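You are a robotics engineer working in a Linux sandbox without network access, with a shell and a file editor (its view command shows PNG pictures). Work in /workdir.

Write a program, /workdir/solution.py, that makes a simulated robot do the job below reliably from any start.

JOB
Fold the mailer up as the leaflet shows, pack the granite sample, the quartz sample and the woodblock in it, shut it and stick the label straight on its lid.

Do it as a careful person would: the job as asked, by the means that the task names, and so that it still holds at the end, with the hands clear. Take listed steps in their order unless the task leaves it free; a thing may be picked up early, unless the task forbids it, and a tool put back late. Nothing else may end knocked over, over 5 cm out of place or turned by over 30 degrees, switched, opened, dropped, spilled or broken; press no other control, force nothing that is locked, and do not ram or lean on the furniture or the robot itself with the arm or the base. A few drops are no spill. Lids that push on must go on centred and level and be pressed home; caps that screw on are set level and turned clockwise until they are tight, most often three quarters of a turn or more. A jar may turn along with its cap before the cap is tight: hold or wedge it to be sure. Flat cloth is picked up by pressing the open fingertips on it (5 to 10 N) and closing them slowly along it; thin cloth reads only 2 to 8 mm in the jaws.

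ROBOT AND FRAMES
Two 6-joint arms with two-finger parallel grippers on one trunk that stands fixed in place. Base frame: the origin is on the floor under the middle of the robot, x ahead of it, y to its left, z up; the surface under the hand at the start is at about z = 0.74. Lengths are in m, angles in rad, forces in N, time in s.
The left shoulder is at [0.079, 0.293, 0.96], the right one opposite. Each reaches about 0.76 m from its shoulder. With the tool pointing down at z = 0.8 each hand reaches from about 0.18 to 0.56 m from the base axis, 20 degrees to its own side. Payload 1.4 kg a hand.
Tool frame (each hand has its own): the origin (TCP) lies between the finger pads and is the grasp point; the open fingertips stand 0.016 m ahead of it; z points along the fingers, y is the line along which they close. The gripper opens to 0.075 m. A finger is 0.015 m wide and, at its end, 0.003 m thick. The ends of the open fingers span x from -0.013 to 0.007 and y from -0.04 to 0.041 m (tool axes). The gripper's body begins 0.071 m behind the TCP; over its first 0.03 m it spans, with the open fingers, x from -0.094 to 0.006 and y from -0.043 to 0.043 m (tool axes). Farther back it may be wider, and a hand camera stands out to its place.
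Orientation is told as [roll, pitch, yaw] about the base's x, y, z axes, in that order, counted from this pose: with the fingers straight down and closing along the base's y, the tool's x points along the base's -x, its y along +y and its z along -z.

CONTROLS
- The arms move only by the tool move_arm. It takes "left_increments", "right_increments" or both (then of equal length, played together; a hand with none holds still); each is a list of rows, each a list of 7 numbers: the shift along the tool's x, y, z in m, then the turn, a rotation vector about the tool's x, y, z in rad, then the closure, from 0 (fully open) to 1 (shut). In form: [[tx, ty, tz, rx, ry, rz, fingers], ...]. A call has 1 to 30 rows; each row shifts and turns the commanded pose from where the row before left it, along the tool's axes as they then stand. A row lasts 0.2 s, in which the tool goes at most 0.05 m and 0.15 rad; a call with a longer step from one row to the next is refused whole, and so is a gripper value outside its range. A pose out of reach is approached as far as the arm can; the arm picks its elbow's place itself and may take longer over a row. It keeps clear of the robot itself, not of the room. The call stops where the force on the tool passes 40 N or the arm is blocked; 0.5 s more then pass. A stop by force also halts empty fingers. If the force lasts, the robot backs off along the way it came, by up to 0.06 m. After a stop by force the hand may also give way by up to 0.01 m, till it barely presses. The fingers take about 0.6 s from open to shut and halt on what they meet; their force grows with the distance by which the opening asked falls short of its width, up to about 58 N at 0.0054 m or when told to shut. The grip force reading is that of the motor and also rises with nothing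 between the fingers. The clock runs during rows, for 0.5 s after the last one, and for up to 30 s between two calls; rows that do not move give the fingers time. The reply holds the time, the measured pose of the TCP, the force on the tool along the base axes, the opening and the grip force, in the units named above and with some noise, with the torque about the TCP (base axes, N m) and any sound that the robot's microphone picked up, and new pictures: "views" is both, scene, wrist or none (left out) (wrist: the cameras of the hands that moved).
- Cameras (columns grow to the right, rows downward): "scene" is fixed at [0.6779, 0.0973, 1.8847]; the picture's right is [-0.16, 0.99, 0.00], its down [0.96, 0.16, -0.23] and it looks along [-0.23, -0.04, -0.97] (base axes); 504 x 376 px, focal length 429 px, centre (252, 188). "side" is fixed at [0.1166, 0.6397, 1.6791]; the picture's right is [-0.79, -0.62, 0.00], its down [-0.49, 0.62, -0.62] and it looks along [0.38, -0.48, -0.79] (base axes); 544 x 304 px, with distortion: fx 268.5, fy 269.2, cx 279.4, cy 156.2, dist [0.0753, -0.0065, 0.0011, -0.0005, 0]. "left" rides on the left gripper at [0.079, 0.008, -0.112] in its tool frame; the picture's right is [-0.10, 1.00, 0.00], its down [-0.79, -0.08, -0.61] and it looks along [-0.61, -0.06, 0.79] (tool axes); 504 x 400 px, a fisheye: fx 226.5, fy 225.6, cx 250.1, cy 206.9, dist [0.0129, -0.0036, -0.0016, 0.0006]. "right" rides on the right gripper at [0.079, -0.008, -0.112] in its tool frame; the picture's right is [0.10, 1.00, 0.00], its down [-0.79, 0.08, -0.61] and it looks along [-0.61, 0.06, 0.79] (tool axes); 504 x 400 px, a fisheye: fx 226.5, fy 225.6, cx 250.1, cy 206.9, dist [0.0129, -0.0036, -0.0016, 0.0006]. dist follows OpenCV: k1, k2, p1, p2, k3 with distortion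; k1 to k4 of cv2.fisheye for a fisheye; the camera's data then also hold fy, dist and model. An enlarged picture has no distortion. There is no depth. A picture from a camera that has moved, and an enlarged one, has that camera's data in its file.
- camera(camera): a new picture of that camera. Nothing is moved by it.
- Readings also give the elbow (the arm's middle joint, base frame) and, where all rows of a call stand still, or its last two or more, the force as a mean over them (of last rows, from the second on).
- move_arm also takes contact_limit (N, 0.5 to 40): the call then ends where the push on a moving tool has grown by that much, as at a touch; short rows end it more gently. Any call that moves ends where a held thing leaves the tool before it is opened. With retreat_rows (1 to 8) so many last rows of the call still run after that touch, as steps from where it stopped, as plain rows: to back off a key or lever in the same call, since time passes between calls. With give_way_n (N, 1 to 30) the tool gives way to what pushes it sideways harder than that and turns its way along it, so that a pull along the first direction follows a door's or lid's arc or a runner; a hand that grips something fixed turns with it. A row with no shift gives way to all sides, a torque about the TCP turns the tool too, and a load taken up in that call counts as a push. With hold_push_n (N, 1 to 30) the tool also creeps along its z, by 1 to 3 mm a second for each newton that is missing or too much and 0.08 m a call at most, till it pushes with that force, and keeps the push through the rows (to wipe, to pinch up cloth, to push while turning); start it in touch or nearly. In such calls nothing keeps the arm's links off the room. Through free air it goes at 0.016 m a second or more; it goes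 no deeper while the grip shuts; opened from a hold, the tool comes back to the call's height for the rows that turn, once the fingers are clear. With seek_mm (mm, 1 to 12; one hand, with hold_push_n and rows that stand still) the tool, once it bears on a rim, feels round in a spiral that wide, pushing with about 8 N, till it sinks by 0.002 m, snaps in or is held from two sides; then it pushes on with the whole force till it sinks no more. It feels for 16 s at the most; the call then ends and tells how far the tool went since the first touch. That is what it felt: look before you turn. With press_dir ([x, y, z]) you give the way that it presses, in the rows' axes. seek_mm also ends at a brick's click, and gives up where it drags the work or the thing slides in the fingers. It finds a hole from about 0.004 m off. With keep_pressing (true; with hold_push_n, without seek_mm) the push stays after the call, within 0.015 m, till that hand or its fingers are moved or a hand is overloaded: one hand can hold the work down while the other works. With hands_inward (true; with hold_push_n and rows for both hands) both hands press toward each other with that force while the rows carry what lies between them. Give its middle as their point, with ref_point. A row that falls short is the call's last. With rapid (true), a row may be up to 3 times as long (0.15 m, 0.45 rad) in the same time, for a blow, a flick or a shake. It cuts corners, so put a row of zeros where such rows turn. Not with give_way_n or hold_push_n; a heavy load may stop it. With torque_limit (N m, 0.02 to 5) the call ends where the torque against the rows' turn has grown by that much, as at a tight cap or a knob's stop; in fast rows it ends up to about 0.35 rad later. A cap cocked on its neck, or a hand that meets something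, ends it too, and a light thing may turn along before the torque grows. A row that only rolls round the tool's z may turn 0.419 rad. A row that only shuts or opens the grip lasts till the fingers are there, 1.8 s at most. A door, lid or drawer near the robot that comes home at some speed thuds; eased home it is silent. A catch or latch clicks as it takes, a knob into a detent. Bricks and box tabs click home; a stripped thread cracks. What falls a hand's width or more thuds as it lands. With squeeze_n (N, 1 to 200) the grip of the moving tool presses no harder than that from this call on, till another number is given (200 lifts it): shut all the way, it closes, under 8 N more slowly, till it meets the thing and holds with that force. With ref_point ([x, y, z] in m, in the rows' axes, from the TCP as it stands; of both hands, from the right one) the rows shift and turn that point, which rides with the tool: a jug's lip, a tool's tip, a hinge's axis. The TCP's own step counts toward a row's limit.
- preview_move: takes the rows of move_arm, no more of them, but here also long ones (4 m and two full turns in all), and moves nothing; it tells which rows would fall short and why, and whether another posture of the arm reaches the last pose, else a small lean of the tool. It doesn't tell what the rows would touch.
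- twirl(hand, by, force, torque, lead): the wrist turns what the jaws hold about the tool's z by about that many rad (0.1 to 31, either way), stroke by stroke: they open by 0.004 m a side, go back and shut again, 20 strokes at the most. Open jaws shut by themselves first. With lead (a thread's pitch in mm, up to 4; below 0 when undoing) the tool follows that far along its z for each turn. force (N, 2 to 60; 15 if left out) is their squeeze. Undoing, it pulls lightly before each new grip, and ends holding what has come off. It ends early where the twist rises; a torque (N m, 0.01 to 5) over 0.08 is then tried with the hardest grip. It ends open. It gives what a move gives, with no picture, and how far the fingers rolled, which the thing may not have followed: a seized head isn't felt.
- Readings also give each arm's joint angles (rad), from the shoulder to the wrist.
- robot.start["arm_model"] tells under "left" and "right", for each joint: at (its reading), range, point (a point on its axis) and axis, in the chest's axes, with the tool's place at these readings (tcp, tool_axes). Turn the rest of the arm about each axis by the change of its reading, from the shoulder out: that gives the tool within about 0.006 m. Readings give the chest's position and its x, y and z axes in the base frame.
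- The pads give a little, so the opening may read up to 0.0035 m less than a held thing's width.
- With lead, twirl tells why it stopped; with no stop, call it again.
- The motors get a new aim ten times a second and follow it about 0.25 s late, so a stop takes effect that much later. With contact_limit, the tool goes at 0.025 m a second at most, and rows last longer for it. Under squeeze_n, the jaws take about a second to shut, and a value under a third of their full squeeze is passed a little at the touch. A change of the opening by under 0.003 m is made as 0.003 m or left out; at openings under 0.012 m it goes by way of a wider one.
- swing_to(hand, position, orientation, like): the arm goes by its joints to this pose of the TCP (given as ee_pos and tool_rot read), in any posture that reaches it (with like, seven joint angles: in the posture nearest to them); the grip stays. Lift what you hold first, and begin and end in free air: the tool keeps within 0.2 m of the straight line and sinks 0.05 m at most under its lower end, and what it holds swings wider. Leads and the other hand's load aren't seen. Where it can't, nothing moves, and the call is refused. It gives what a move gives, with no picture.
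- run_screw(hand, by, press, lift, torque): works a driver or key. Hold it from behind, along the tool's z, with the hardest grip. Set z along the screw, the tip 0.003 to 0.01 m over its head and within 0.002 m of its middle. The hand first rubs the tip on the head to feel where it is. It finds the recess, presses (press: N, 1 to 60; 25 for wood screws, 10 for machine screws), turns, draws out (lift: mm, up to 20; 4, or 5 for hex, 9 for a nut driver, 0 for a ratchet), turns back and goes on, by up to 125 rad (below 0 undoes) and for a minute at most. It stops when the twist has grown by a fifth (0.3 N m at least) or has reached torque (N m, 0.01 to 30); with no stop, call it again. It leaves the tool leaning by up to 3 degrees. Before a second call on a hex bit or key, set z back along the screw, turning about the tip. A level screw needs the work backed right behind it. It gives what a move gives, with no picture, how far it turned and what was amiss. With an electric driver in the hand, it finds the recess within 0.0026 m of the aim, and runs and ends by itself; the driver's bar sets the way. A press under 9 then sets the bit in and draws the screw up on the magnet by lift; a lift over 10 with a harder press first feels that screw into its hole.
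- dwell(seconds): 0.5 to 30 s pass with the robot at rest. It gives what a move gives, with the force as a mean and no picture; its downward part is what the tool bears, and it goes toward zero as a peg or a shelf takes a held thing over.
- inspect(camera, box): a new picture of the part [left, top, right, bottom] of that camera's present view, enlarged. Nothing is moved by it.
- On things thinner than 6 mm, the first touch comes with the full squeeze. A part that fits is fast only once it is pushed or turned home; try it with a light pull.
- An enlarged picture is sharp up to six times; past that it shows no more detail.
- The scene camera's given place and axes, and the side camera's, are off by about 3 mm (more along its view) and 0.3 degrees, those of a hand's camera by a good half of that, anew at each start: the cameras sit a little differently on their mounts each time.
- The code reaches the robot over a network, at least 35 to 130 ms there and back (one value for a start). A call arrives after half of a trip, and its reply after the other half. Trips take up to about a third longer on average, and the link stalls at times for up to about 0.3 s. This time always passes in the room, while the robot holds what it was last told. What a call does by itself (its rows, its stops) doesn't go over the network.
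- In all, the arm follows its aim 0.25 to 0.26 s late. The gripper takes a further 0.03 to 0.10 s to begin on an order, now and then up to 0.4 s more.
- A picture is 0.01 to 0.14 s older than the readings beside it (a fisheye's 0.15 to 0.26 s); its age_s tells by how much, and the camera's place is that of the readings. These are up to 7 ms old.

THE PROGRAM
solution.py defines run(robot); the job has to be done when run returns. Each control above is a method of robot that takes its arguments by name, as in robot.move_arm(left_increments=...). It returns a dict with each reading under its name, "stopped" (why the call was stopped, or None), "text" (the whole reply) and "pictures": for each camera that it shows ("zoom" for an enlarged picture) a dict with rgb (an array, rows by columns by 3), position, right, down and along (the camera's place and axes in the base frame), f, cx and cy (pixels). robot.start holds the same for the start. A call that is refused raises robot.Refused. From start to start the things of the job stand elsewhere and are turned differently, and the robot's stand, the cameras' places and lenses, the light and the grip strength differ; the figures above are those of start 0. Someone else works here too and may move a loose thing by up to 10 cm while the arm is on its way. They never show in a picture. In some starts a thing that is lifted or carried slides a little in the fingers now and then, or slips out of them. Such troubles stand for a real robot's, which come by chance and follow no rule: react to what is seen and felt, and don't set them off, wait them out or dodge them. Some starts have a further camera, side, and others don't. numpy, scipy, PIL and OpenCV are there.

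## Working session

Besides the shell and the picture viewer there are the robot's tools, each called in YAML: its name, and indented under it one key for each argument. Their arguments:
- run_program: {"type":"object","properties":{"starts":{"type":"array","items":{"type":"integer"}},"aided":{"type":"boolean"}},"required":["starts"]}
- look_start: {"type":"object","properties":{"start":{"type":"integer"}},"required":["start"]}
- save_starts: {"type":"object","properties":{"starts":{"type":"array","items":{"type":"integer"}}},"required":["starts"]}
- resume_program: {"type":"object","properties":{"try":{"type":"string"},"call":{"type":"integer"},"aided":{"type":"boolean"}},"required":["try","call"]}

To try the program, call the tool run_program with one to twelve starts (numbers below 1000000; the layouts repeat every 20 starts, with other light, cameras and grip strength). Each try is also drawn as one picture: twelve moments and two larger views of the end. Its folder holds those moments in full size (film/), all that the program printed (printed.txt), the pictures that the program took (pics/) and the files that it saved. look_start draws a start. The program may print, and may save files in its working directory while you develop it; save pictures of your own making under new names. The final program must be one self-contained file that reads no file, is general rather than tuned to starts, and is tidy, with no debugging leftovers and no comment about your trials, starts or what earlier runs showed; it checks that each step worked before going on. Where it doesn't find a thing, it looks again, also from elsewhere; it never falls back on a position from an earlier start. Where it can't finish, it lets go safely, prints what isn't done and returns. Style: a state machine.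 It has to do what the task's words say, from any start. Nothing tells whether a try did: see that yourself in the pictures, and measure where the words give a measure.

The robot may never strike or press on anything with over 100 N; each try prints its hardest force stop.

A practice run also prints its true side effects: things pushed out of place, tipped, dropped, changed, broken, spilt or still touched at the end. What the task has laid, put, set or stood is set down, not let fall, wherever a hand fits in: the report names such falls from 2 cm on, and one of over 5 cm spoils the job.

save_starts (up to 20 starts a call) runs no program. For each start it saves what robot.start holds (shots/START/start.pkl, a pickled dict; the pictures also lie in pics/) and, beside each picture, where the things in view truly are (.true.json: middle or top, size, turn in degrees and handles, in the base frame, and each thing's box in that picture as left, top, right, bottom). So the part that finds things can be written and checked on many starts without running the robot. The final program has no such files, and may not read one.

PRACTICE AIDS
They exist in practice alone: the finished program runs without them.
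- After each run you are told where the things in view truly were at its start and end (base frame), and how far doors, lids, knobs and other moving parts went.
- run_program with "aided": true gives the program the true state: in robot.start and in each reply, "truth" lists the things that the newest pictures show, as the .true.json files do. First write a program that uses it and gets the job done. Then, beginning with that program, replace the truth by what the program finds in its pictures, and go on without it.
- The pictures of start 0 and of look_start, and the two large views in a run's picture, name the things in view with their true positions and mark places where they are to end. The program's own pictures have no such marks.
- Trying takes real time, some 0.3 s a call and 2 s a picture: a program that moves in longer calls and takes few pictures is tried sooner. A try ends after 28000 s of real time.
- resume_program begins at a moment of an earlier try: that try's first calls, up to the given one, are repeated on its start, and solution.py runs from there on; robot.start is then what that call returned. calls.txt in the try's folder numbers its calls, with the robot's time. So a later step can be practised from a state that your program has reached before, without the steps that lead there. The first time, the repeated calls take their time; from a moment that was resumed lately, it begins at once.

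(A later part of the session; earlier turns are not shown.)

```bash
cd /workdir; cat src/e_rig.py
```

```text
TIP = 0.016
OPEN = 0.075
STIFFNESS = np.array([88.0, 78.0, 82.0, 10.5, 10.2, 10.5])
FLEX = np.array([0.0026, 0.0007, 0.0013, 0.007, 0.008, 0.0126])
FRICTION = np.radians([0.15, 0.4, 0.45, 0.35, 0.2, 0.15])
NO_PUSH = np.zeros(3)


class Trouble(Exception):
    """A step could not be carried out as planned."""


def cross_matrix(v):
    return np.cross(np.eye(3), v)


def hand_skin():
    """Points on the hand (tool frame, fingers shut), and which finger's opening moves each of them."""
    points = [(x, side * y, h, side) for h, back, thick in ((0, 5, 2), (12, 16, 5), (30, 33, 9), (52, 54, 19), (68, 94, 26))
              for x in np.linspace(-back, 7, 2 + back // 18) for y in (0, thick) for side in (-1, 1)]
    points += [(x, y, h, 0) for x in np.linspace(-96, 7, 6) for y in np.linspace(-43, 43, 5) for h in (80, 105)]
    points += [(30 * c - 44, 30 * s, h, 0) for c, s in map(cos_sin, range(0, 360, 45)) for h in (125, 145, 165)]
    points += [(*(18 * unit(way) + (86, 0, 137)), 0) for way in itertools.product((-1, 0, 1), repeat=3) if any(way)]
    points += [(x, 0, 137, 0) for x in (10, 30, 50)]
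    points = np.array(points, float)
    return np.c_[points[:, :2] * MM, TIP - points[:, 2] * MM], points[:, 3]


SKIN, SKIN_FINGER = hand_skin()
TRUNK = Box((0, 0, 0), (0.328, 0.8, 0.128), TABLE)


def skin_at(p, R, gap):
    return p + (SKIN + np.outer(SKIN_FINGER, EY) * gap / 2) @ R.T


class Arm:
    """One arm: how it truly stands for its readings, and what to command for a wanted pose and push.

    An aim is a dict: `at`, the place of the fingertips (of one of them with `pad` = +-1); `tool`, the tool's axes;
    `gap`, the opening; `push`, the force that the tips are to exert."""

    def __init__(self, hand, reading):
        self.hand = hand
        self.home = solve_arm(hand, np.array([0.38, 0.3 * SIDE[hand], 0.85]), DOWN)
        self.set_errors(np.zeros(15))
        self.reading, self.aim = reading, {"pad": 0, "push": NO_PUSH, "gap": reading[hand + "_width"]}
        self.let_be()
        (p, R), camera = self.commanded, Picture(reading["pictures"][hand])
        self.camera = R.T @ (camera.position - p), camera.axes @ R

    def set_errors(self, errors):
        """The joints' offsets, the camera's shift and turn on its mount, and the tool's shift at the home pose."""
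        self.offsets, self.mount = errors[:6], errors[6:12]
        self.shift = errors[12:] + chain(self.hand, self.home)[2] - chain(self.hand, self.home + self.offsets)[2]

    def let_be(self):
        """Takes the present pose as the commanded one, as the robot does after a stop."""
        self.commanded, self.in_step = self.read_pose, False
        self.aim = {**self.aim, "at": self.tip, "tool": self.pose[1], "push": NO_PUSH}
        self.drag = np.zeros(6)

    @property
    def read_pose(self):
        return np.array(self.reading[self.hand + "_ee_pos"]), from_rpy(self.reading[self.hand + "_tool_rot"])

    @property
    def angles(self):
        """The joint readings; the tool's pose tells them more steadily, except near a straight elbow."""
        read, q = np.delete(np.array(self.reading[self.hand + "_joint angles"]), 2), solve_arm(self.hand, *self.read_pose)
        return q if np.abs(q - read).max() < 0.03 else read

    @property
    def width(self):
        return self.reading[self.hand + "_width"]

    @property
    def squeeze(self):
        return self.reading[self.hand + "_finger_force"]

    @property
    def push(self):
        return -np.array(self.reading.get(self.hand + "_mean force", self.reading[self.hand + "_wrist_force"]))

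    @property
    def true_angles(self):
        points, axes, p, _ = chain(self.hand, self.angles)
        load = self.push if np.any(self.aim["push"]) else NO_PUSH
        return self.angles + self.offsets - FLEX * (np.cross(axes, p - points) @ load)

    @property
    def pose(self):
        _, _, p, R = chain(self.hand, self.true_angles)
        return p + self.shift, R

    @property
    def tip(self):
        p, R = self.pose
        return p + R @ self.tip_offset(self.aim)

    @staticmethod
    def tip_offset(aim):
        return np.array([0, aim["pad"] * aim["gap"] / 2, TIP])

    def tcp(self, aim):
        return aim["at"] - aim["tool"] @ self.tip_offset(aim), aim["tool"]

    def joints(self, aim):
        p, R = self.tcp(aim)
        return solve_arm(self.hand, p - self.shift, R)

    def wanted(self, aim):
        """The joint angles to command for an aim, with the joints' offsets and their give under its push allowed for."""
        q = self.joints(aim)
        points, axes, _, _ = chain(self.hand, q)
        torque = np.cross(axes, aim["at"] - self.shift - points) @ aim.get("push", NO_PUSH)
        return q - self.offsets + torque * (1 / STIFFNESS + FLEX)

    def off_trunk(self, aim):
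        """How far (m) the commanded hand stays from the robot's trunk, where the robot reckons with open fingers."""
        return TRUNK.distance(skin_at(*chain(self.hand, self.wanted(aim))[2:], OPEN)).min()

    def eased(self, aim):
        """The aim with the tool turned about its tips just so far that it stays off the joints' stops and the trunk."""
        def room(turned):
            p, R = self.tcp(turned)
            return min(margin(self.hand, p - self.shift, R, self.offsets) - 0.04, 6 * (self.off_trunk(turned) - 0.011))

        for _ in range(40):
            if room(aim) > 0:
                break
            aim = max(({**aim, "tool": aim["tool"] @ rot(axis, turn)} for axis in np.eye(3) for turn in (-0.01, 0.01)), key=room)
        return aim

    def steps(self, way):
        """The aims of a way, one for each row. `pace` (m) and `rows` in a waypoint slow its stretch down."""
        a, out = self.aim, []
        for point in way:
            b = {key: point.get(key, a[key]) for key in a}
            a = {**a, "pad": b["pad"], "at": self.tcp(a)[0] + a["tool"] @ self.tip_offset({**a, "pad": b["pad"]})}
            b["at"] = point.get("at", a["at"])
            turn = rotvec(a["tool"].T @ b["tool"])
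            if np.linalg.norm(turn) > 2:
                turn = max(turn, turn - 2 * math.pi * unit(turn), key=lambda t: margin(
                    self.hand, (self.tcp(a)[0] + self.tcp(b)[0]) / 2, a["tool"] @ from_rotvec(t / 2)))
            first, last = self.joints(a), self.joints(b)
            count = math.ceil(max(point.get("rows", 1), np.linalg.norm(b["at"] - a["at"]) / point.get("pace", 0.03),
                                  np.linalg.norm(turn) / 0.12, np.linalg.norm(b["push"] - a["push"]) / 6,
                                  np.abs(last - first).max() / 0.14,
                                  abs(b["gap"] - a["gap"]) / 0.025) - 1e-9)
            for t in np.arange(1, count + 1) / count:
                out.append({**{key: a[key] + (b[key] - a[key]) * t for key in ("at", "gap", "push")},
                            "tool": a["tool"] @ from_rotvec(turn * t), "pad": b["pad"]})
            a = b
        return out

    def leeway(self, aim, boxes=()):
        """How far (m) the arm stays from the boxes and the trunk at this aim; ten degrees to a joint's stop count as 0.01."""
        room = margin(self.hand, *self.tcp(aim)) / 17.5
        if room <= 0:
            return room
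        points, radii = self.bulk(aim)
        return min(room, self.off_trunk(aim), *((box.distance(points) - radii).min() for box in (TRUNK, *boxes)))

    def bulk(self, aim):
        """The centres and radii of balls that stand for the hand and the forearm."""
        joints = chain(self.hand, self.joints(aim))[0]
        points = np.r_[np.linspace(joints[2], joints[3], 6), joints[4:], skin_at(*self.tcp(aim), aim["gap"])]
        return points, np.where(np.arange(len(points)) < 8, 0.045, 0)

    def commands(self, aims):
        """The poses to command for these aims, with the joints' friction allowed for."""
        out, drag = [], self.drag
        last = self.joints(self.aim)
        for aim in map(self.eased, aims):
            q = self.joints(aim)
            if q[2] < 0.1:
                raise Trouble(f"the {self.hand} hand does not reach there")
            drag = np.clip(drag + (q - last) / 0.006, -1, 1)
            wanted = self.wanted(aim) + drag * FRICTION
            out.append((chain(self.hand, np.clip(wanted, Q_LOW + 0.03, Q_HIGH - 0.03))[2:], drag, aim))
            last = q
        return out

    def place_view(self, view, q):
        """Puts a hand camera's view where it truly was at these joint readings; returns how the errors move it."""
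        points, axes, p, R = chain(self.hand, q + self.offsets)
        place = p + R @ (self.camera[0] + self.mount[:3])
        view.position, view.axes = place + self.shift, self.camera[1] @ from_rotvec(self.mount[3:]).T @ R.T
        home_points, home_axes, home, _ = chain(self.hand, self.home + self.offsets)
        moves = np.cross(axes, place - points) - np.cross(home_axes, home - home_points)
        return np.block([[moves.T, R, np.zeros((3, 3)), np.eye(3)], [axes.T, np.zeros((3, 3)), R, np.zeros((3, 3))]])


class Rig:
    """The robot's two arms and its cameras, all in the true base frame."""

    def __init__(self, robot):
        self.robot = robot
        self.arms = {hand: Arm(hand, robot.start) for hand in SIDE}
        self.scene_error = np.zeros(6)
        self.scene = None
        self.clicks = 0

    def take(self, reading):
        self.clicks += str(reading.get("heard")).count("click")
        for arm in self.arms.values():
            arm.reading = reading

    def rows_for(self, aims):
        """The robot's rows for the hands' aims: for each hand the numbers, the commanded pose, the drag and the aim."""
        rows, poses = [], {hand: self.arms[hand].commanded for hand in aims}
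        for plan in zip(*(self.arms[hand].commands(a) for hand, a in aims.items())):
            plan = dict(zip(aims, plan))
            steps = {hand: (plan[hand][0][0] - p, rotvec(R.T @ plan[hand][0][1])) for hand, (p, R) in poses.items()}
            parts = 1 + int(max(max(np.linalg.norm(s) / 0.049, np.linalg.norm(t) / 0.148) for s, t in steps.values()))
            for _ in range(parts):
                row = {}
                for hand, (shift, turn) in steps.items():
                    (p, R), (_, drag, aim) = poses[hand], plan[hand]
                    poses[hand] = p + shift / parts, R @ from_rotvec(turn / parts)
                    numbers = [*(R.T @ shift / parts), *(turn / parts), np.clip(1 - aim["gap"] / OPEN, 0, 1)]
                    row[hand] = [float(n) for n in numbers], poses[hand], drag, aim
                rows.append(row)
        return rows

    def get_in_step(self, hand):
        """Rows are steps from the robot's commanded pose, which is only roughly known after a stop; a swing sets it anew."""
        arm = self.arms[hand]
        p, R = arm.commanded
        try:
            self.take(self.robot.swing_to(hand=hand, position=p.tolist(), orientation=to_rpy(R).tolist(),
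                                          like=list(arm.reading[hand + "_joint angles"])))
            arm.in_step = True
        except self.robot.Refused:
            pass

    def move(self, ways, rest=0, carrying=False, **options):
        """Plays the hands' ways together, then `rest` rows that stand still. Returns False if it was stopped.

        Card that passes out of the jaws stops the robot as a lost load does; unless `carrying`, the move goes on."""
        for hand, arm in self.arms.items():
            if not arm.in_step and not np.any(arm.aim["push"]) and arm.aim["gap"] > arm.width - 0.001 and arm.tip[2] > TABLE + 0.085:
                self.get_in_step(hand)
        aims = {hand: self.arms[hand].steps(way) for hand, way in ways.items()}
        count = max(map(len, aims.values())) + rest
        rows = self.rows_for({hand: a + a[-1:] * (count - len(a)) for hand, a in aims.items()})
        while rows:
            size = math.ceil(len(rows) / math.ceil(len(rows) / 30))
            chunk, rows = rows[:size], rows[size:]
            try:
                reply = self.robot.move_arm(**{h + "_increments": [r[h][0] for r in chunk] for h in chunk[0]}, **options)
            except self.robot.Refused as refusal:
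                raise Trouble(f"a move was refused: {refusal}")
            self.take(reply)
            if reply["stopped"]:
                self.wait(1.0)
            lost = re.search(r"row (\d+).*left the tool", reply["text"])
            if lost and not carrying:
                rows = chunk[min(int(lost[1]), len(chunk) - 1):] + rows
                for arm in self.arms.values():
                    arm.commanded, arm.in_step = arm.read_pose, False
                rows = self.rows_for({hand: [row[hand][3] if hand in row else arm.aim for row in rows]
                                      for hand, arm in self.arms.items()})
                continue
            for hand, (_, *state) in chunk[-1].items():
                self.arms[hand].commanded, self.arms[hand].drag, self.arms[hand].aim = state
            if reply["stopped"] or "out of reach" in reply["text"]:
                for hand in SIDE if reply["stopped"] else chunk[0]:
                    self.arms[hand].let_be()
                return False
        return True

    def go(self, ways, rest=0, **options):
        """A move that has to run to its end."""
        if not self.move(ways, rest, **options):
            raise Trouble("a move was stopped on its way")

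    def wait(self, seconds):
        self.take(self.robot.dwell(seconds=seconds))

    def snap(self, hand):
        """A picture of a hand's camera, taken with the arm at rest, and the joint readings that place it."""
        arm = self.arms[hand]
        for _ in range(3):
            (p, R), view = arm.read_pose, View(self.robot.camera(camera=hand)["pictures"][hand])
            if np.linalg.norm(p + R @ arm.camera[0] - view.position) < 0.004:
                break
            self.wait(0.6)
        return view, arm.true_angles - arm.offsets

    def look(self, hand):
        view, q = self.snap(hand)
        self.arms[hand].place_view(view, q)
        return view

    def place_scene(self, view):
        view.position = view.nominal[0] + self.scene_error[:3]
        view.axes = view.nominal[1] @ from_rotvec(self.scene_error[3:]).T
        return view

    def overview(self, around=None, half=0.3):
        """A picture of the scene camera, enlarged around a place if one is given."""
        if around is None or self.scene is None:
            view = self.scene = View(self.robot.camera(camera="scene")["pictures"]["scene"])
        else:
            height, width = self.scene.red.shape
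            size = half * self.scene.f[0] / np.linalg.norm(around - self.scene.position) * np.array([width / height, 1])
            middle = self.scene.project(around)
            box = np.clip(np.r_[middle - size, middle + size], 0, [width, height] * 2)
            view = View(self.robot.inspect(camera="scene", box=[int(b) for b in box])["pictures"]["zoom"])
        view.nominal = view.position, view.axes
        return self.place_scene(view)

    def calibrate(self, shots, scene, blank):
        """Finds the arms' and the cameras' errors from pictures of the flat blank.

        Returns the blank and how many pictures the worse of the two hands has added."""
        arm_spread = np.r_[np.radians([0.7, 0.6, 0.7, 2.8, 2.2, 2.4]), [0.0016] * 3, [0.003] * 3, [0.003] * 3]
        prior = np.diag(1 / np.r_[arm_spread, arm_spread, [0.003] * 3, [0.004] * 3, 0.03, 0.03, 0.1] ** 2)
        noise = np.diag([0.0008] * 3 + [0.003] * 3) ** 2
        x, doubt, used = np.zeros(39), np.linalg.inv(prior), []
        start = np.array([*blank.p[:2], blank.yaw])
        for searches in ([(40, 28, 18, 12, 8, 5, 3), (16, 10, 6, 4, 3)], [(24, 14, 8, 5, 3), (8, 5, 3)], [(6, 4, 3, 3)]):
            knowledge, pull, used = prior.copy(), -prior @ x, []
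            for hand, view, q in [("scene", scene, None)] + shots:
                H = np.zeros((6, 39))
                if hand == "scene":
                    self.place_scene(view)
                    H[:, 30:36] = np.eye(6)
                else:
                    first = 15 * list(SIDE).index(hand)
                    H[:, first:first + 15] = self.arms[hand].place_view(view, q)
                H[:3] -= cross_matrix(blank.p - view.position) @ H[3:]
                H = -H
                H[[0, 1, 5], [36, 37, 38]] = 1
                spread = H @ doubt @ H.T + noise
                seen, told, agreeing = max((fit_mailer(view, blank, 4 * spread, reaches=r) for r in searches),
                                           key=lambda fit: fit[2])
                miss = np.r_[seen.p - blank.p, rotvec(seen.R @ blank.R.T)]
                blur = np.linalg.inv(told + np.eye(6))
                if agreeing >= 130:
                    weight = np.linalg.inv(blur + noise) / (1 + miss @ np.linalg.solve(blur + spread, miss) / 20)
                    knowledge += H.T @ weight @ H
                    pull += H.T @ weight @ miss
                    used.append(hand)
            doubt = np.linalg.inv(knowledge)
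            x = x + doubt @ pull
            for arm, errors in zip(self.arms.values(), (x[:15], x[15:30])):
                arm.set_errors(errors)
            self.scene_error = x[30:36]
            blank = Mailer.lying(*(start + x[36:]))
        for arm in self.arms.values():
            arm.aim = {**arm.aim, "at": arm.tip, "tool": arm.pose[1]}
        return blank, min(used.count(hand) for hand in SIDE)
```

```bash
cd /workdir; cat src/j_lid.py; cat src/l_run.py; cat dev.py
```

```text
COVER = Flap((0, 59, 64.5), (0, 0, 1), 114.4, (0, -1, 0))


class Closing(Packing):
    """The states that bend the lid's flaps and shut it."""

    def twist_wing(self):
        """Pushed from behind, a wing takes the lid along; so it is gripped from above and twisted forward first."""
        flap = Flap(COVER.at(self.angle("lid"), 70) + (92, 0, 0), (1, 0, 0), 54.5, (0, -1, 0))

        def grip(angle, out=0.0):
            pose = 90 - angle, 40, 0
            return dict(at=flap.at(angle, 31) + out * hand_up(pose), tool=pose)

        start = self.angle("wing")
        self.work([dict(at=(200, 0, 180), tool=(60, 35, 0), gap=50, pad=0), grip(start, 55), dict(grip(start), pace=15),
                   dict(gap=0, rows=4)], rest=2, squeeze_n=200)
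        self.note("gripped")
        self.require_grip(self.hand, "the wing")
        self.work([grip(a) for a in sweep(start, 105, 6)], rest=2)
        self.note("twisted", (self.hand, "side"))
        self.work([grip(a) for a in sweep(105, 57, 7)] + [dict(gap=30, rows=3), grip(57, 55)], rest=1)
        self.note("wing let go")
        self.mailer = self.mailer.folded({self.hand + " wing": 53})

    def push_wing(self):
        """The shut fingertips come from the side and swing the wing on until it nearly meets the lid."""
        flap = Flap(COVER.at(self.angle("lid"), 55) + (92, 0, 0), (1, 0, 0), 54.5, (0, -1, 0))

        def finger(a, force=1.7):
            at = flap.at(a, 42, np.interp(a, (0, 70), (8, 3))) - (0, 4 * cos_sin(a)[0] * bool(force), 0)
            return dict(at=at, push=flap.push(a, 0, force),
                        tool=blend(a, (0, 60, 110, 165), [(0, 4, 60), (0, 12, 58), (0, 40, 45), (0, 58, 20)]))

        start = self.angle("wing") - 30
        first = finger(start, 0)
        self.work([dict(first, at=first["at"] + (60, -20, 25), gap=0, pad=0), dict(at=first["at"] + (40, 0, 0)), first])
        self.work([finger(a) for a in sweep(start + 20, 162, 9)], rest=2)
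        self.note("wing")
        if np.linalg.norm(self.place_of(self.hand) - self.aim_of(self.hand)) > 14:
            raise Trouble(f"the {self.hand} wing does not bend over")
        self.rig.wait(8)
        self.work([finger(a, 0) for a in sweep(162, 75, 22)] + [dict(at=(150, -10, 135))], rest=2)
        self.note("wing bent", (self.hand, "side"))
        self.mailer = self.mailer.folded({self.hand + " wing": 95})

    def wings(self):
        """Bends one wing."""
        self.hand = "left" if self.mailer.angles["left wing"] < 80 else "right"
        self.in_work = "lid", self.hand + " wing"
        self.steady()
        if self.angle("wing") < 38:
            self.twist_wing()
        self.push_wing()
        if self.hand == "right":
            return "tuck"
        self.work(helper=self.let_go_of_front())
        return "wings"

    @staticmethod
    def tuck_flap(lid, u=0.0):
        """The tuck flap for a lid shut by so many degrees; its angle counts from upright."""
        return Flap(COVER.at(lid, COVER.length) + (u, 0, 0), (0, 0, 1), 57.6, (0, -1, 0))

    def tuck(self):
        """The tuck flap is taken by its corner and cranked over."""
        self.hand, self.in_work = "right", ("lid", "tuck")
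        if self.angle("tuck") > 35:
            return "shut"
        self.steady()
        leaning, start = self.angle("lid"), max(self.angle("tuck"), 0)

        def grip(angle, out=0.0, force=0.0):
            lid = np.interp(angle, (start, 40, 105), (leaning, 0, -27))
            pose = rot(EY, -math.radians(lid + angle)) @ tool(90, 48)
            at = self.tuck_flap(lid, 46).at(lid + angle, 32) - out * rot(EZ, math.pi / 2) @ pose[:, 2]
            return dict(at=at, tool=pose, push=(0, force * (1.2 - lid / 20), 0))

        self.work([dict(at=(170, 20, 200), tool=(60, 45, 0)), dict(grip(start, 60), gap=70, pad=0), dict(grip(start), pace=15),
                   dict(gap=0, rows=4)], rest=2, squeeze_n=200)
        self.note("gripped", (self.hand, "side"))
        self.require_grip(self.hand, "the tuck flap")
        self.work([grip(a, force=1) for a in sweep(start, 105, 6)], rest=1)
        self.note("cranked", (self.hand, "side"))
        if np.linalg.norm(self.place_of(self.hand) - self.aim_of(self.hand)) > 28:
            raise Trouble("the tuck flap does not bend over")
        self.rig.wait(10)
        self.work([grip(a) for a in sweep(105, 60, 8)] + [dict(gap=30, rows=3), grip(60, 60)], rest=1)
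        self.note("tuck bent", (self.hand, "side"))
        self.mailer = self.mailer.folded({"lid": -5, "tuck": 59})
        return "shut"

    def astride(self, lid, tuck, gap=46, bending=2.6, closing=0.0, further=0.0):
        """The waypoint with one fingertip on the tuck flap and the other finger behind the lid."""
        flap, swing = self.tuck_flap(lid, 36), np.interp(lid, (5, 60), (-4, 28))
        radius = np.interp(lid, (10, 50, 70), (45, 43, 34)) + further
        return dict(at=flap.at(lid + tuck, radius, 1.5) + (0, 0, 3), tool=rot(EY, -math.radians(swing)) @ tool(90, 42), gap=gap, pad=1,
                    push=flap.push(lid + tuck, 0, bending) + COVER.push(lid, 0, closing), rows=3)

    @staticmethod
    def behind_lid(lid, closing=0.0):
        """The helper's waypoint with its shut fingertips on the back of the lid."""
        pose = rot(EY, math.radians(np.interp(lid, (25, 60), (8, 0)))) @ tool(-90, 45)
        return dict(at=COVER.at(lid, 92, 4) - (48, 0, 0), tool=pose, gap=0, pad=0, push=COVER.push(lid, 0, closing), rows=3)

    def lag(self, hand, way):
        """How far (mm) a hand's fingertips trail their aim along a way."""
        return (self.aim_of(hand) - self.place_of(hand)) @ way

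    def give_up_lid(self, why):
        """Lets the lid come back and takes the hands out of its way."""
        _, v, z = self.aim_of("left")
        self.work([dict(push=(0, 0, 0), gap=72, rows=3), dict(at=(36, min(self.aim_of("right")[1] + 20, 10), 240), pace=15)],
                  [dict(push=(0, 0, 0), rows=3), dict(at=(-60, max(v, 70), max(z, 200)), pace=15)])
        raise Trouble(why)

    def bend_tuck_in(self, lid, tuck):
        """The fingertip lands on the tuck flap and pushes it down; the lid gives way a little meanwhile."""
        for further in (-3, -11):
            first, bending = self.astride(lid, tuck, 68, 0, further=further), 2.6 * 47 / (45 + further)
            above = dict(first, at=first["at"] + (0, 0, 22))
            self.work([above], rest=2)
            miss = (self.place_of(self.hand) - self.aim_of(self.hand)) * (0, 1, 0)
            self.note("over", (self.hand, "side"))
            way = [first, dict(first, push=(0, 0, -2)), self.astride(lid + 6, tuck + 13, 68, 0.85 * bending, further=further)]
            way += [self.astride(lid + shut, bent, gap, bending, further=further)
                    for shut, bent, gap in ((5, max(90, tuck + 25), 66), (4, 102, 64), (3, 114, 62))]
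            self.work([dict(point, at=point["at"] - miss) for point in way], rest=2)
            bent = self.glance({"lid": (lid + 4, lid + 19), "tuck": (114, 85, 55)})["tuck"]
            self.note("pushed %.0f" % bent, (self.hand, "side"))
            if bent > 78 and self.place_of(self.hand)[2] > self.aim_of(self.hand)[2] - 8:
                return
            u, v, z = self.place_of(self.hand)
            self.work([dict(at=(u, v, z), push=(0, 0, 0), rows=2), dict(at=(u, above["at"][1] - 24, z), gap=75, pace=12),
                       dict(at=above["at"] - (0, 24, 0), pace=12)])
        self.give_up_lid("the fingertip has slid off the tuck flap")

    def draw_lid_down(self, start):
        """The jaws narrow astride the lid's edge and draw it part of the way down. Returns about how far it has come."""
        extra = 0.0
        for lid in (start + 8, *(a for a in (17, 26, 35) if a > start + 12)):
            closing = np.interp(lid - max(start, 0), (10, 20, 35), (1.6, 2.4, 3.0)) + extra
            self.work([self.astride(lid, 109, 46, 2.8, closing, -3)], rest=1, squeeze_n=8)
            self.note("drawn %d %.1f" % (lid, closing))
            extra = np.clip(extra + 0.09 * self.lag("right", COVER.along(lid + 70)), -1, 2.5)
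        return max(lid - 8, start + 6)

    def tuck_in(self, start):
        """The helper pushes the lid on while the fingertip holds the tuck flap at its stop, until its edge is inside.

        Each hand pushes the harder the more it trails."""
        waiting = self.behind_lid(start - 25)
        self.work(helper=[dict(waiting, at=(-150, waiting["at"][1], 190), rows=1), dict(waiting, at=waiting["at"] + (0, 0, 30)),
                          waiting, self.behind_lid(start - 8), self.behind_lid(start, 1.2)], rest=1)
        self.note("backed", (self.hand, "side"))
        for force in (4.2, 5.0, 5.8):
            bending, closing = force, 2.4
            for lid in (start + 4, *(a for a in (40, 47, 53, 58, 63, 67) if a > start + 7)):
                self.work([self.astride(lid, 116, 64, bending, further=4)], [self.behind_lid(lid, closing)], rest=1)
                self.note("pushed %d %.1f %.1f" % (lid, bending, closing), (self.hand, "side") if lid in (47, 58, 67) else None)
                astray, stuck = self.lag("right", COVER.along(lid + 206)), self.lag("left", COVER.along(lid + 90))
                if lid < 55 and abs(astray) > 22:
                    self.give_up_lid("the fingertip has lost the tuck flap")
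                bending, closing = force + np.clip(0.1 * astray, -0.8, 2), 2.4 + np.clip(0.12 * stuck, -1, 2.5)
            if stuck < 7:
                return
            start = 44
            self.work([self.astride(a, 116, 64, force, further=4) for a in (58, 46)], [self.behind_lid(a, 1) for a in (58, 46)], rest=2)
        self.give_up_lid("the tuck flap has come down on the front wall")

    def shut(self):
        """One hand keeps the tuck flap bent in while the lid is brought down, and the other presses the lid home."""
        self.hand, self.in_work = "right", ("lid", "tuck")
        aside = self.let_go_of_front() if self.pressing("left") else [dict(at=(-170, -59, 190))]
        self.work([dict(at=(130, -10, 235), tool=(70, 45, 0))], aside + [dict(at=(-170, 0, 190), tool=(-90, 45, 0), gap=0)], rest=2)
        self.observe(self.hand, {"lid": (self.angle("lid"), 15, 30, 55), "tuck": 60})
        if self.angle("lid") > 45:
            raise Trouble("the lid hangs too low for its flap to be tucked in")
        self.bend_tuck_in(self.angle("lid"), self.angle("tuck"))
        self.tuck_in(self.draw_lid_down(self.angle("lid")))
        u, v, z = self.place_of("right")
        self.work([dict(at=(u, v - 8, z + 4), push=(0, 0, 0), gap=72, rows=3), dict(at=(u + 10, v - 22, z + 30), pace=12),
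                   dict(at=(130, -50, 150), tool=(70, 36, 0), pad=0)], [self.behind_lid(70, 2.6)], squeeze_n=200)
        self.note("let go", (self.hand, "side"))
        self.work([dict(at=(130, -50, 130), tool=(60, 25, 0))],
                  [self.behind_lid(80, 3), self.behind_lid(90, 4), self.behind_lid(90, 8)], rest=2)
        self.note("pressed", (self.hand, "side"))
        if self.lag("left", -EZ) > 9:
            self.give_up_lid("the lid does not go home")
        self.work(helper=self.lift_off("left", 135) + [dict(at=(-170, -59, 135), tool=(-90, 33, 0), gap=36)], rest=1)
        self.mailer = self.mailer.folded({"tuck": 88})
        self.observe(self.hand, {"lid": (91, 65, 45, 25)})
        self.note("shut", ("side", "scene"))
        self.require("lid", 84)
        return "take_label"


ATTEMPTS = 4
FALL_BACK = {"calibrate": "survey", "clear": "plan", "to_middle": "plan", "front_wall": "start_front",
             "first_side": "back_wall", "lay_label": "take_label"}


class Job(Labelling):
    """The state machine. Each state is a method that returns the next one's name, or raises Trouble."""

    def run(self, state="survey"):
        failures = Counter()
        while state:
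            self.attempt = failures[state]
            try:
                state = self.step(state)
            except Trouble as trouble:
                failures[state] += 1
                print(f"{state}: {trouble}")
                self.recover()
                if failures[state] == ATTEMPTS:
                    print(f"Not done: the job stops at the step {state}.")
                    return
                state = FALL_BACK.get(state, state)

    def step(self, state):
        following = getattr(self, state)()
        self.in_work = self.doubtful = ()
        return following

    def recover(self):
        """Lets go, takes the hands away and looks at what has become of the mailer."""
        for _ in range(ATTEMPTS):
            try:
                self.rig.move({hand: [dict(push=NO_PUSH, rows=3), dict(gap=min(arm.width + 0.012, OPEN), rows=2),
                                      dict(gap=OPEN if arm.width > 0.0008 else 0.012, rows=4)]
                               for hand, arm in self.arms.items()}, squeeze_n=200)
                self.rig.move({hand: [dict(at=np.r_[arm.tip[:2], max(arm.tip[2], TABLE + 0.14)], pace=0.012)]
                               for hand, arm in self.arms.items()})
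                self.park(*SIDE)
                self.heed_clicks()
                self.doubtful = self.in_work
                if self.mailer:
                    self.observe()
                if self.station and self.angle("back") < 10 and misplacement(self.mailer, self.station) > 2:
                    self.place(self.station)
                return
            except Trouble as trouble:
                print(f"letting go: {trouble}")


def run(robot):
    Job(robot).run()


import base64, zlib, pickle, time, traceback
np.set_printoptions(precision=1, suppress=True, linewidth=200)
LOG = open("log.txt", "w"); TRACE = open("trace.pkl", "wb")
def log(*a): print(*a, file=LOG, flush=True)
SHORT = {"front": "front wall", "back": "back wall", "lid": "lid", "tuck": "tuck flap"}
for _s in SIDE:
    SHORT.update({_s + " front ear": _s + " front ear", _s + " back ear": _s + " back ear", _s + " outer": _s + " outer wall",
                  _s + " top": _s + " wall top", _s + " inner": _s + " inner wall", _s + " wing": _s + " lid wing"})
LAYOUTS = [(0.404, 0.047), (0.349, 0.118), (0.415, 0.061), (0.454, -0.037), (0.474, -0.094), (0.36, 0.131), (0.49, -0.028), (0.469, 0.162), (0.34, 0.088), (0.451, 0.098), (0.453, 0.157), (0.448, 0.02), (0.426, 0.05), (0.451, 0.333), (0.472, 0.073), (0.497, 0.134), (0.352, 0.002), (0.449, 0.017), (0.455, 0.194), (0.417, 0.177)]
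def abbr(n): return "".join(w[0] for w in n.split()) if " " in n else n[:4]


class Tap:
    """Counts calls and keeps the truth."""
    def __init__(s, robot, n=0):
        s.r, s.n, s.start, s.Refused, s.truth, s.t = robot, n, robot.start, robot.Refused, {}, robot.start.get("t", 0)
        s.keep(robot.start); s.job = None
        if "left" not in (s.start.get("pictures") or {}):
            dummy = dict(rgb=np.zeros((4, 4, 3), np.uint8), position=[0, 0, 0], right=[1, 0, 0], down=[0, 1, 0], along=[0, 0, 1], f=1, cx=1, cy=1)
            s.start = {**s.start, "pictures": {"left": dummy, "right": dummy}}
    def keep(s, r):
        if r.get("truth"): s.truth = {e["name"]: e for e in r["truth"]}
        s.t = r.get("t", s.t)
    def __getattr__(s, name):
        def call(**k):
            s.n += 1
            r = getattr(s.r, name)(**k); s.keep(r)
            rec = {q: v for q, v in r.items() if q not in ("pictures",)}
            rec.update(n=s.n, call=name, opts={q: v for q, v in k.items() if "incr" not in q}, cams=list(r.get("pictures") or []))
            j = s.job
            if j and j.mailer: rec.update(mailer=(j.mailer.p, j.mailer.R, dict(j.mailer.angles)), hand=j.hand, scene_error=j.rig.scene_error,
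                arms={h: dict(offsets=a.offsets, mount=a.mount, shift=a.shift, camera=a.camera, q=a.true_angles - a.offsets, aim=a.aim) for h, a in j.arms.items()})
            pickle.dump(rec, TRACE); TRACE.flush()
            if name not in ("camera", "inspect"):
                for l in r["text"].split("\n"):
                    if not l.startswith(("t:", "left_", "right_", "chest")) and "joints allow" not in l and "stops so far" not in l and l.strip(): log("   TEXT #%d" % s.n, l[:200])
            return r
        return call


class Dev(Job):
    now = None
    def __init__(s, robot):
        s.tap = Tap(robot); super().__init__(s.tap); s.tap.job = s
    def true_angles(s):
        return {n: s.tap.truth["mailer " + t]["now"] for n, t in SHORT.items() if "mailer " + t in s.tap.truth}
    def true_pose(s):
        m = s.tap.truth.get("mailer")
        if not m or s.mailer is None: return ""
        return "pose err %s %.1f tilt %s" % ((s.mailer.at(0, 0, 1.5) - m["centre"]) @ s.mailer.R * 1000, math.degrees(wrap(s.mailer.yaw - math.radians(m["yaw"]))), m.get("tilt"))
    def hands(s, only_helper=False):
        out = ""
        for h in (s.hand, OTHER[s.hand]):
            a = s.arms[h]
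            if (h == s.hand and not only_helper) or np.any(a.aim["push"]):
                out += " %s %s d%s F%s w%.1f/%.0f" % (h[0], np.round(s.aim_of(h)).astype(int), np.round(s.place_of(h) - s.aim_of(h)).astype(int), np.round(a.push @ s.mailer.R * (-SIDE[s.hand], 1, 1)).astype(int), a.width * 1000, a.reading.get(h + '_finger_force', 0))
        return out
    def note(s, tag, cams=None):
        if "dry" in s.tap.start: return
        if tag in ("hold", "slid"): return log(tag + s.hands(True))
        if s.now not in VERBOSE and tag != "failed": return log("%s #%d t%.0f" % (tag, s.tap.n, s.tap.t) + s.hands())
        angles, pose, first = {}, "", s.tap.n + 1
        for c in cams or (s.hand,):
            if c in SIDE: s.tap.camera(camera=c)
            elif c in s.cams or c == "label":
                p, size = (s.arms["right"].tip, 0.08) if c == "label" else (s.mailer.at(0, 20, 40), 0.2) if s.mailer.angles["lid"] < 80 else (s.mailer.at(10, 0, 66), 0.09)
                if c == "label": c = "side" if "side" in s.cams else "scene"
                pic = Picture(s.cams[c]); u, v = pic.project(p); k = size * pic.f[0] / np.linalg.norm(p - pic.position); H, W = pic.rgb.shape[:2]
                s.tap.inspect(camera=c, box=[int(max(0, u - k * W / H)), int(max(0, v - k)), int(min(W, u + k * W / H)), int(min(H, v + k))])
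            angles.update(s.true_angles()); pose = s.true_pose() or pose
            e = s.tap.truth.get("label")
            if e and hasattr(s, "spin"): angles = {}; pose = "label %s yaw %.1f tilt %s size %s" % ((e["centre"] - s.mailer.p) @ s.mailer.R * 1000, e["yaw"] - math.degrees(s.mailer.yaw), e["tilt"], e["size"])
        log("%s #%d t%.0f" % (tag, first, s.tap.t) + s.hands(), "|", " ".join("%s=%.0f" % (abbr(n), a) for n, a in angles.items() if abs(a) > 1 or abs(s.mailer.angles[n]) > 1), "|", pose)
    def observe(s, hand=None, expect=None):
        if "dry" in s.tap.start:
            s.mailer = s.mailer.folded({n: float(np.ravel(a)[0]) for n, a in (expect or {}).items()}); return 200
        n = super().observe(hand, expect); t = s.true_angles()
        log("  look #%d %s n=%d" % (s.tap.n, hand, n), " ".join("%s %.0f/%s" % (abbr(m), s.mailer.angles[m], "%.0f" % t[m] if m in t else "?") for m in NAMES[1:] if m in (expect or {}) or abs(t.get(m, s.mailer.angles[m]) - s.mailer.angles[m]) > 3), s.true_pose())
        if CHEAT: s.mailer = s.mailer.folded(t)
        return n
    def true_blocks(s):
        return [np.r_[e["centre"][:2], math.radians(e["yaw"] + 90)] for n, e in s.tap.truth.items() if n.endswith("sample") or n == "woodblock"]
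    def take_stock(s):
        super().take_stock(); tb = s.true_blocks(); e = s.tap.truth.get("label")
        err = lambda b, t: "%.0f,%.0f,%.0f" % (*(b[:2] - t[:2]) * 1000, (math.degrees(b[2] - t[2]) + 90) % 180 - 90)
        log("  stock #%d" % s.tap.n, [("%.3f,%.3f" % tuple(b[:2]), err(b, min(tb, key=lambda t: np.linalg.norm(t[:2] - b[:2]))) if tb else "") for b in s.blocks],
            e and err(s.label, np.r_[e["centre"][:2], math.radians(e["yaw"] + 90)]), s.true_pose())
    def drag(s, b, g):
        log("  drag %.3f,%.3f -> %.3f,%.3f" % (*b[:2], *g[:2])); super().drag(b, g)
    def stroke(s, g, *a):
        m = s.mailer; super().stroke(g, *a)
        log("  stroke (%.3f %.3f %.0f) -> (%.3f %.3f %.0f) miss %s %.1f" % (*m.p[:2], math.degrees(m.yaw), *g.p[:2], math.degrees(g.yaw), (s.mailer.p - g.p)[:2] * 1000, math.degrees(wrap(s.mailer.yaw - g.yaw))))
    def save(s, state):
        keep = pack_up({k: v for k, v in s.__dict__.items() if k not in ("tap", "rig", "arms", "cams", "zone")})
        arms = {h: {k: v for k, v in a.__dict__.items()} for h, a in s.arms.items()}
        for a in arms.values(): a["reading"] = {k: v for k, v in a["reading"].items() if k not in ("pictures", "text", "truth")}
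        cams = {c: {k: v for k, v in d.items() if k != "rgb"} | {"shape": np.shape(d["rgb"])} for c, d in s.cams.items()}
        open("state_%03d_%s.pkl" % (s.tap.n, state), "wb").write(zlib.compress(pickle.dumps(dict(state=state, n=s.tap.n, t=s.tap.t, keep=keep, arms=arms, cams=cams, scene_error=s.rig.scene_error))))
    def restore(s, d):
        s.__dict__.update(unpack(d["keep"])); s.tap.n = d["n"]; s.rig.scene_error = d["scene_error"]
        for h, a in d["arms"].items(): s.arms[h].__dict__.update(a)
        s.cams = {c: {**v, "rgb": np.zeros(v["shape"], np.uint8) + 50} for c, v in d["cams"].items()}
        s.rig.scene = View(s.cams["scene"]); return d["state"] if d["state"] and not START else START


def pack_up(x):
    if type(x).__name__ in ("Box", "Ground", "Mailer"): return {"__class": type(x).__name__, **pack_up(x.__dict__)}
    if isinstance(x, dict): return {k: pack_up(v) for k, v in x.items()}
    if isinstance(x, list): return [pack_up(v) for v in x]
    return x.astype(np.float16) if isinstance(x, np.ndarray) and x.size > 1e4 and x.dtype == np.float32 else x
def unpack(x):
    if isinstance(x, dict) and "__class" in x:
        o = object.__new__(globals()[x["__class"]]); o.__dict__.update({k: unpack(v) for k, v in x.items() if k != "__class"}); return o
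    if isinstance(x, dict): return {k: unpack(v) for k, v in x.items()}
    if isinstance(x, list): return [unpack(v) for v in x]
    return x.astype(np.float32) if isinstance(x, np.ndarray) and x.dtype == np.float16 else x


VERBOSE = ("first_side", "second_side", "shut", "lay_label", "rub", "check")
LIMIT = dict(first_side=800, back_wall=800, second_side=900, shut=1150)


def dev_step(s, state):
    if state == STOP: return None
    s.visits = getattr(s, "visits", 0) + 1; s.now = state
    if s.visits > 60 or s.tap.t > LIMIT.get(state, 1300): return None
    log("== %s #%d t%.0f" % (state, s.tap.n, s.tap.t))
    try: state = Job.step(s, state)
    except Trouble as e:
        log("TROUBLE %s" % e); s.note("failed", ("left", "right", "side"))
        if not RETRY: return None
        raise
    s.tap.dwell(seconds=0.5); s.save(state); return state
Dev.step = dev_step


def run(robot):
    job = Dev(robot); state = "survey"
    if "scene" in (robot.start.get("pictures") or {}) and robot.start.get("t", 0) == 0:
        m = job.tap.truth.get("mailer"); job.layout = m and int(np.argmin(np.linalg.norm(np.array(LAYOUTS) - m["centre"][:2], axis=1)))
        job.cams = {c: d for c, d in robot.start["pictures"].items() if c in ("scene", "side")}
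    else:
        saved = [pickle.loads(zlib.decompress(base64.b64decode(b))) for b in SAVED]
        key = lambda r: np.r_[r["left_ee_pos"], r["right_ee_pos"]]
        state = job.restore(min(saved, key=lambda d: np.linalg.norm(key(d["arms"]["left"]["reading"]) - key(robot.start)) if "left_ee_pos" in robot.start else 0))
    try: job.run(state)
    except Exception as e:
        log(traceback.format_exc()); print("CRASH", e)
```

```bash
cd /workdir; cat tools/sec.sh; ls runs | tail -30; ls runs/064_start130 | head -40; grep -n "== sides" -A45 runs/064_start130/log.txt | cut -c1-220 | head -90
```

```text
#!/bin/bash
# sec.sh RUN_startS STATE [lines]: log from the first visit of STATE on
awk "/^== $2/{p=1} p" /workdir/runs/$1/log.txt | grep -v "stops so far" | sed 's/pose err//; s/tilt 0$//; s/(the readings.*//; s/; the commanded.*//; s/ w0.0\/4[0-9]//g; s/  */ /g; s/\[ /[/g; s/rfe 0\/[0-9]* //' | cut -c1-${4:-210} | head -${3:-30}
062_start89
062_start90
062_start92
062_start93
062_start96
062_start99
063_start101
063_start103
063_start105
063_start106
063_start110
063_start111
063_start112
063_start114
063_start115
063_start116
063_start117
063_start118
064_start120
064_start122
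064_start123
064_start124
064_start126
064_start127
064_start128
064_start129
064_start130
064_start132
064_start133
064_start139
calls.txt
film
film.png
log.txt
pics
printed.txt
solution.py
state_007_calibrate.pkl
state_040_plan.pkl
state_046_clear.pkl
state_057_clear.pkl
state_069_clear.pkl
state_070_to_middle.pkl
state_136_start_front.pkl
state_137_front_wall.pkl
state_154_ears.pkl
state_175_ears.pkl
state_194_straighten.pkl
state_201_sides.pkl
trace.pkl
83:== sides #201 t375
84-  look #204 right n=300 fron 103/78 lfe 82/78 rfe 82/10 pose err [-0.7  0.8  0.1] -0.3 tilt 0
85-hold l [-50   8   4] d[ 0 -1  2] F[  1   2 -22] w0.0/41
86-pried #207 t390 r [197   0  85] d[-33   2 -14] F[-2  1  0] w70.2/0 l [-50   8   4] d[ 0 -1  2] F[  1   1 -22] w0.0/40
87-  look #209 right n=213 fron 103/78 lfe 82/78 rfe 82/10 ro 0/-0 rt 10/12 pose err [ 0.6 -0.1  0.8] 0.2 tilt 0
88-caught #211 t399 r [182   4  92] d[-9 -3  7] F[0 0 1] w42.7/0 l [-51   9   4] d[ 0 -1  2] F[  1   2 -22] w0.0/41
89-folded #212 t402 r [ 73   0 107] d[-6 -2  4] F[-1  0  0] w33.8/0 l [-51   9   4] d[ 0 -1  2] F[  1   1 -22] w0.0/41
90-  look #214 right n=415 fron 103/75 lfe 82/78 rfe 82/11 ro 0/0 rt 11/? pose err [-3.6  3.5  1.4] -0.4 tilt 0
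91-TROUBLE the right outer panel is folded by 0 degrees only
92-failed #216 t407 r [145  -2 161] d[ 2 -1  4] F[0 0 0] w44.0/0 | fron=75 lfe=78 lbe=87 rfe=11 rbe=82 rt=12 ri=-1 | pose err [-2.4  1.6  1.4] 0.6 tilt 0
93-  look #222 None n=516 fron 103/75 lfe 82/78 pose err [-0.  -0.4  1.2] 0.5 tilt 0
94:== sides #222 t414
95-  look #225 right n=302 fron 103/75 lfe 82/78 rfe 82/11 pose err [-0.6 -0.6  1.1] 0.6 tilt 0
96-hold l [-50   8   4] d[0 0 2] F[  0   1 -21] w0.0/39
97-caught #227 t430 r [182   4  92] d[-8 -2  6] F[-3  1  0] w42.9/0 l [-50   8   4] d[0 0 2] F[  0   1 -22] w0.0/39
98-folded #228 t433 r [ 71   0 106] d[-5 -1  3] F[-1  0  0] w34.0/0 l [-50   8   4] d[0 0 2] F[  0   1 -21] w0.0/39
99-  look #230 right n=346 fron 103/73 lfe 82/78 rfe 82/11 ro 2/0 rt 9/? pose err [-3.2  0.6  2.1] 0.4 tilt 0
100-TROUBLE the right outer panel is folded by 2 degrees only
101-failed #232 t438 r [143  -1 160] d[ 1 -1  5] F[0 0 0] w44.0/0 | fron=73 lfe=78 lbe=87 rfe=11 rbe=82 ro=0 rt=13 ri=-1 | pose err [-4.2  0.5  2.1] 0.4 tilt 0
102-  look #238 None n=514 fron 103/73 lfe 82/78 pose err [-0.7  0.2  1.7] 0.4 tilt 0
103:== sides #238 t445
104-  look #241 right n=307 fron 103/73 lfe 82/78 rfe 82/11 pose err [-0.6  1.4  1.2] 0.4 tilt 0
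105-hold l [-50   8   4] d[0 0 3] F[  0   0 -21] w0.0/39
106-caught #243 t462 r [182   4  91] d[-10   0   6] F[-1  0  0] w42.7/0 l [-50   8   4] d[ 0 -1  2] F[  0   1 -21] w0.0/40
107-folded #244 t464 r [ 70   0 105] d[-5 -2  3] F[-1  1  1] w33.5/0 l [-50   8   4] d[ 0 -1  2] F[  0   1 -21] w0.0/40
108-  look #246 right n=326 fron 103/73 lfe 82/78 rfe 82/11 ro 3/0 rt 9/? pose err [-4.3  0.5  2.2] 0.3 tilt 0
109-TROUBLE the right outer panel is folded by 3 degrees only
110-failed #248 t469 r [144   1 160] d[1 0 4] F[0 0 0] w43.2/0 | fron=73 lfe=78 lbe=87 rfe=11 rbe=82 ro=0 rt=13 ri=-1 | pose err [-3.  -1.4  2.2] 0.3 tilt 0
111-  look #254 None n=504 fron 103/73 lfe 82/78 pose err [-0.1 -0.   1.7] 0.3 tilt 0
112:== sides #254 t476
113-  look #257 right n=306 fron 103/73 lfe 82/78 rfe 82/11 pose err [-0.5  0.7  1.3] 0.3 tilt 0
114-hold l [-50   8   4] d[-1  0  2] F[  1   1 -21] w0.0/40
115-caught #259 t493 r [181   4  91] d[-8 -2  6] F[-2  1  0] w43.2/0 l [-50   8   4] d[0 0 2] F[  0   1 -21] w0.0/41
116-folded #260 t495 r [ 70   0 105] d[-5 -2  3] F[-1  1  0] w34.3/0 l [-50   8   4] d[0 0 2] F[  0   1 -22] w0.0/41
117-  look #262 right n=341 fron 103/72 lfe 82/78 rfe 82/11 ro 3/0 rt 10/? pose err [-3.6  0.2  2.3] -0.0 tilt 0
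118-TROUBLE the right outer panel is folded by 3 degrees only
119-failed #264 t501 r [144   1 160] d[-1 -1  4] F[0 0 0] w43.5/0 | fron=72 lfe=78 lbe=87 rfe=11 rbe=82 ro=0 rt=14 ri=-1 | pose err [-3.3 -1.8  1.3] -0.0 tilt 0
120-  look #270 None n=506 fron 103/72 lfe 82/78 pose err [-0.4 -0.7  0.8] 0.2 tilt 0
```

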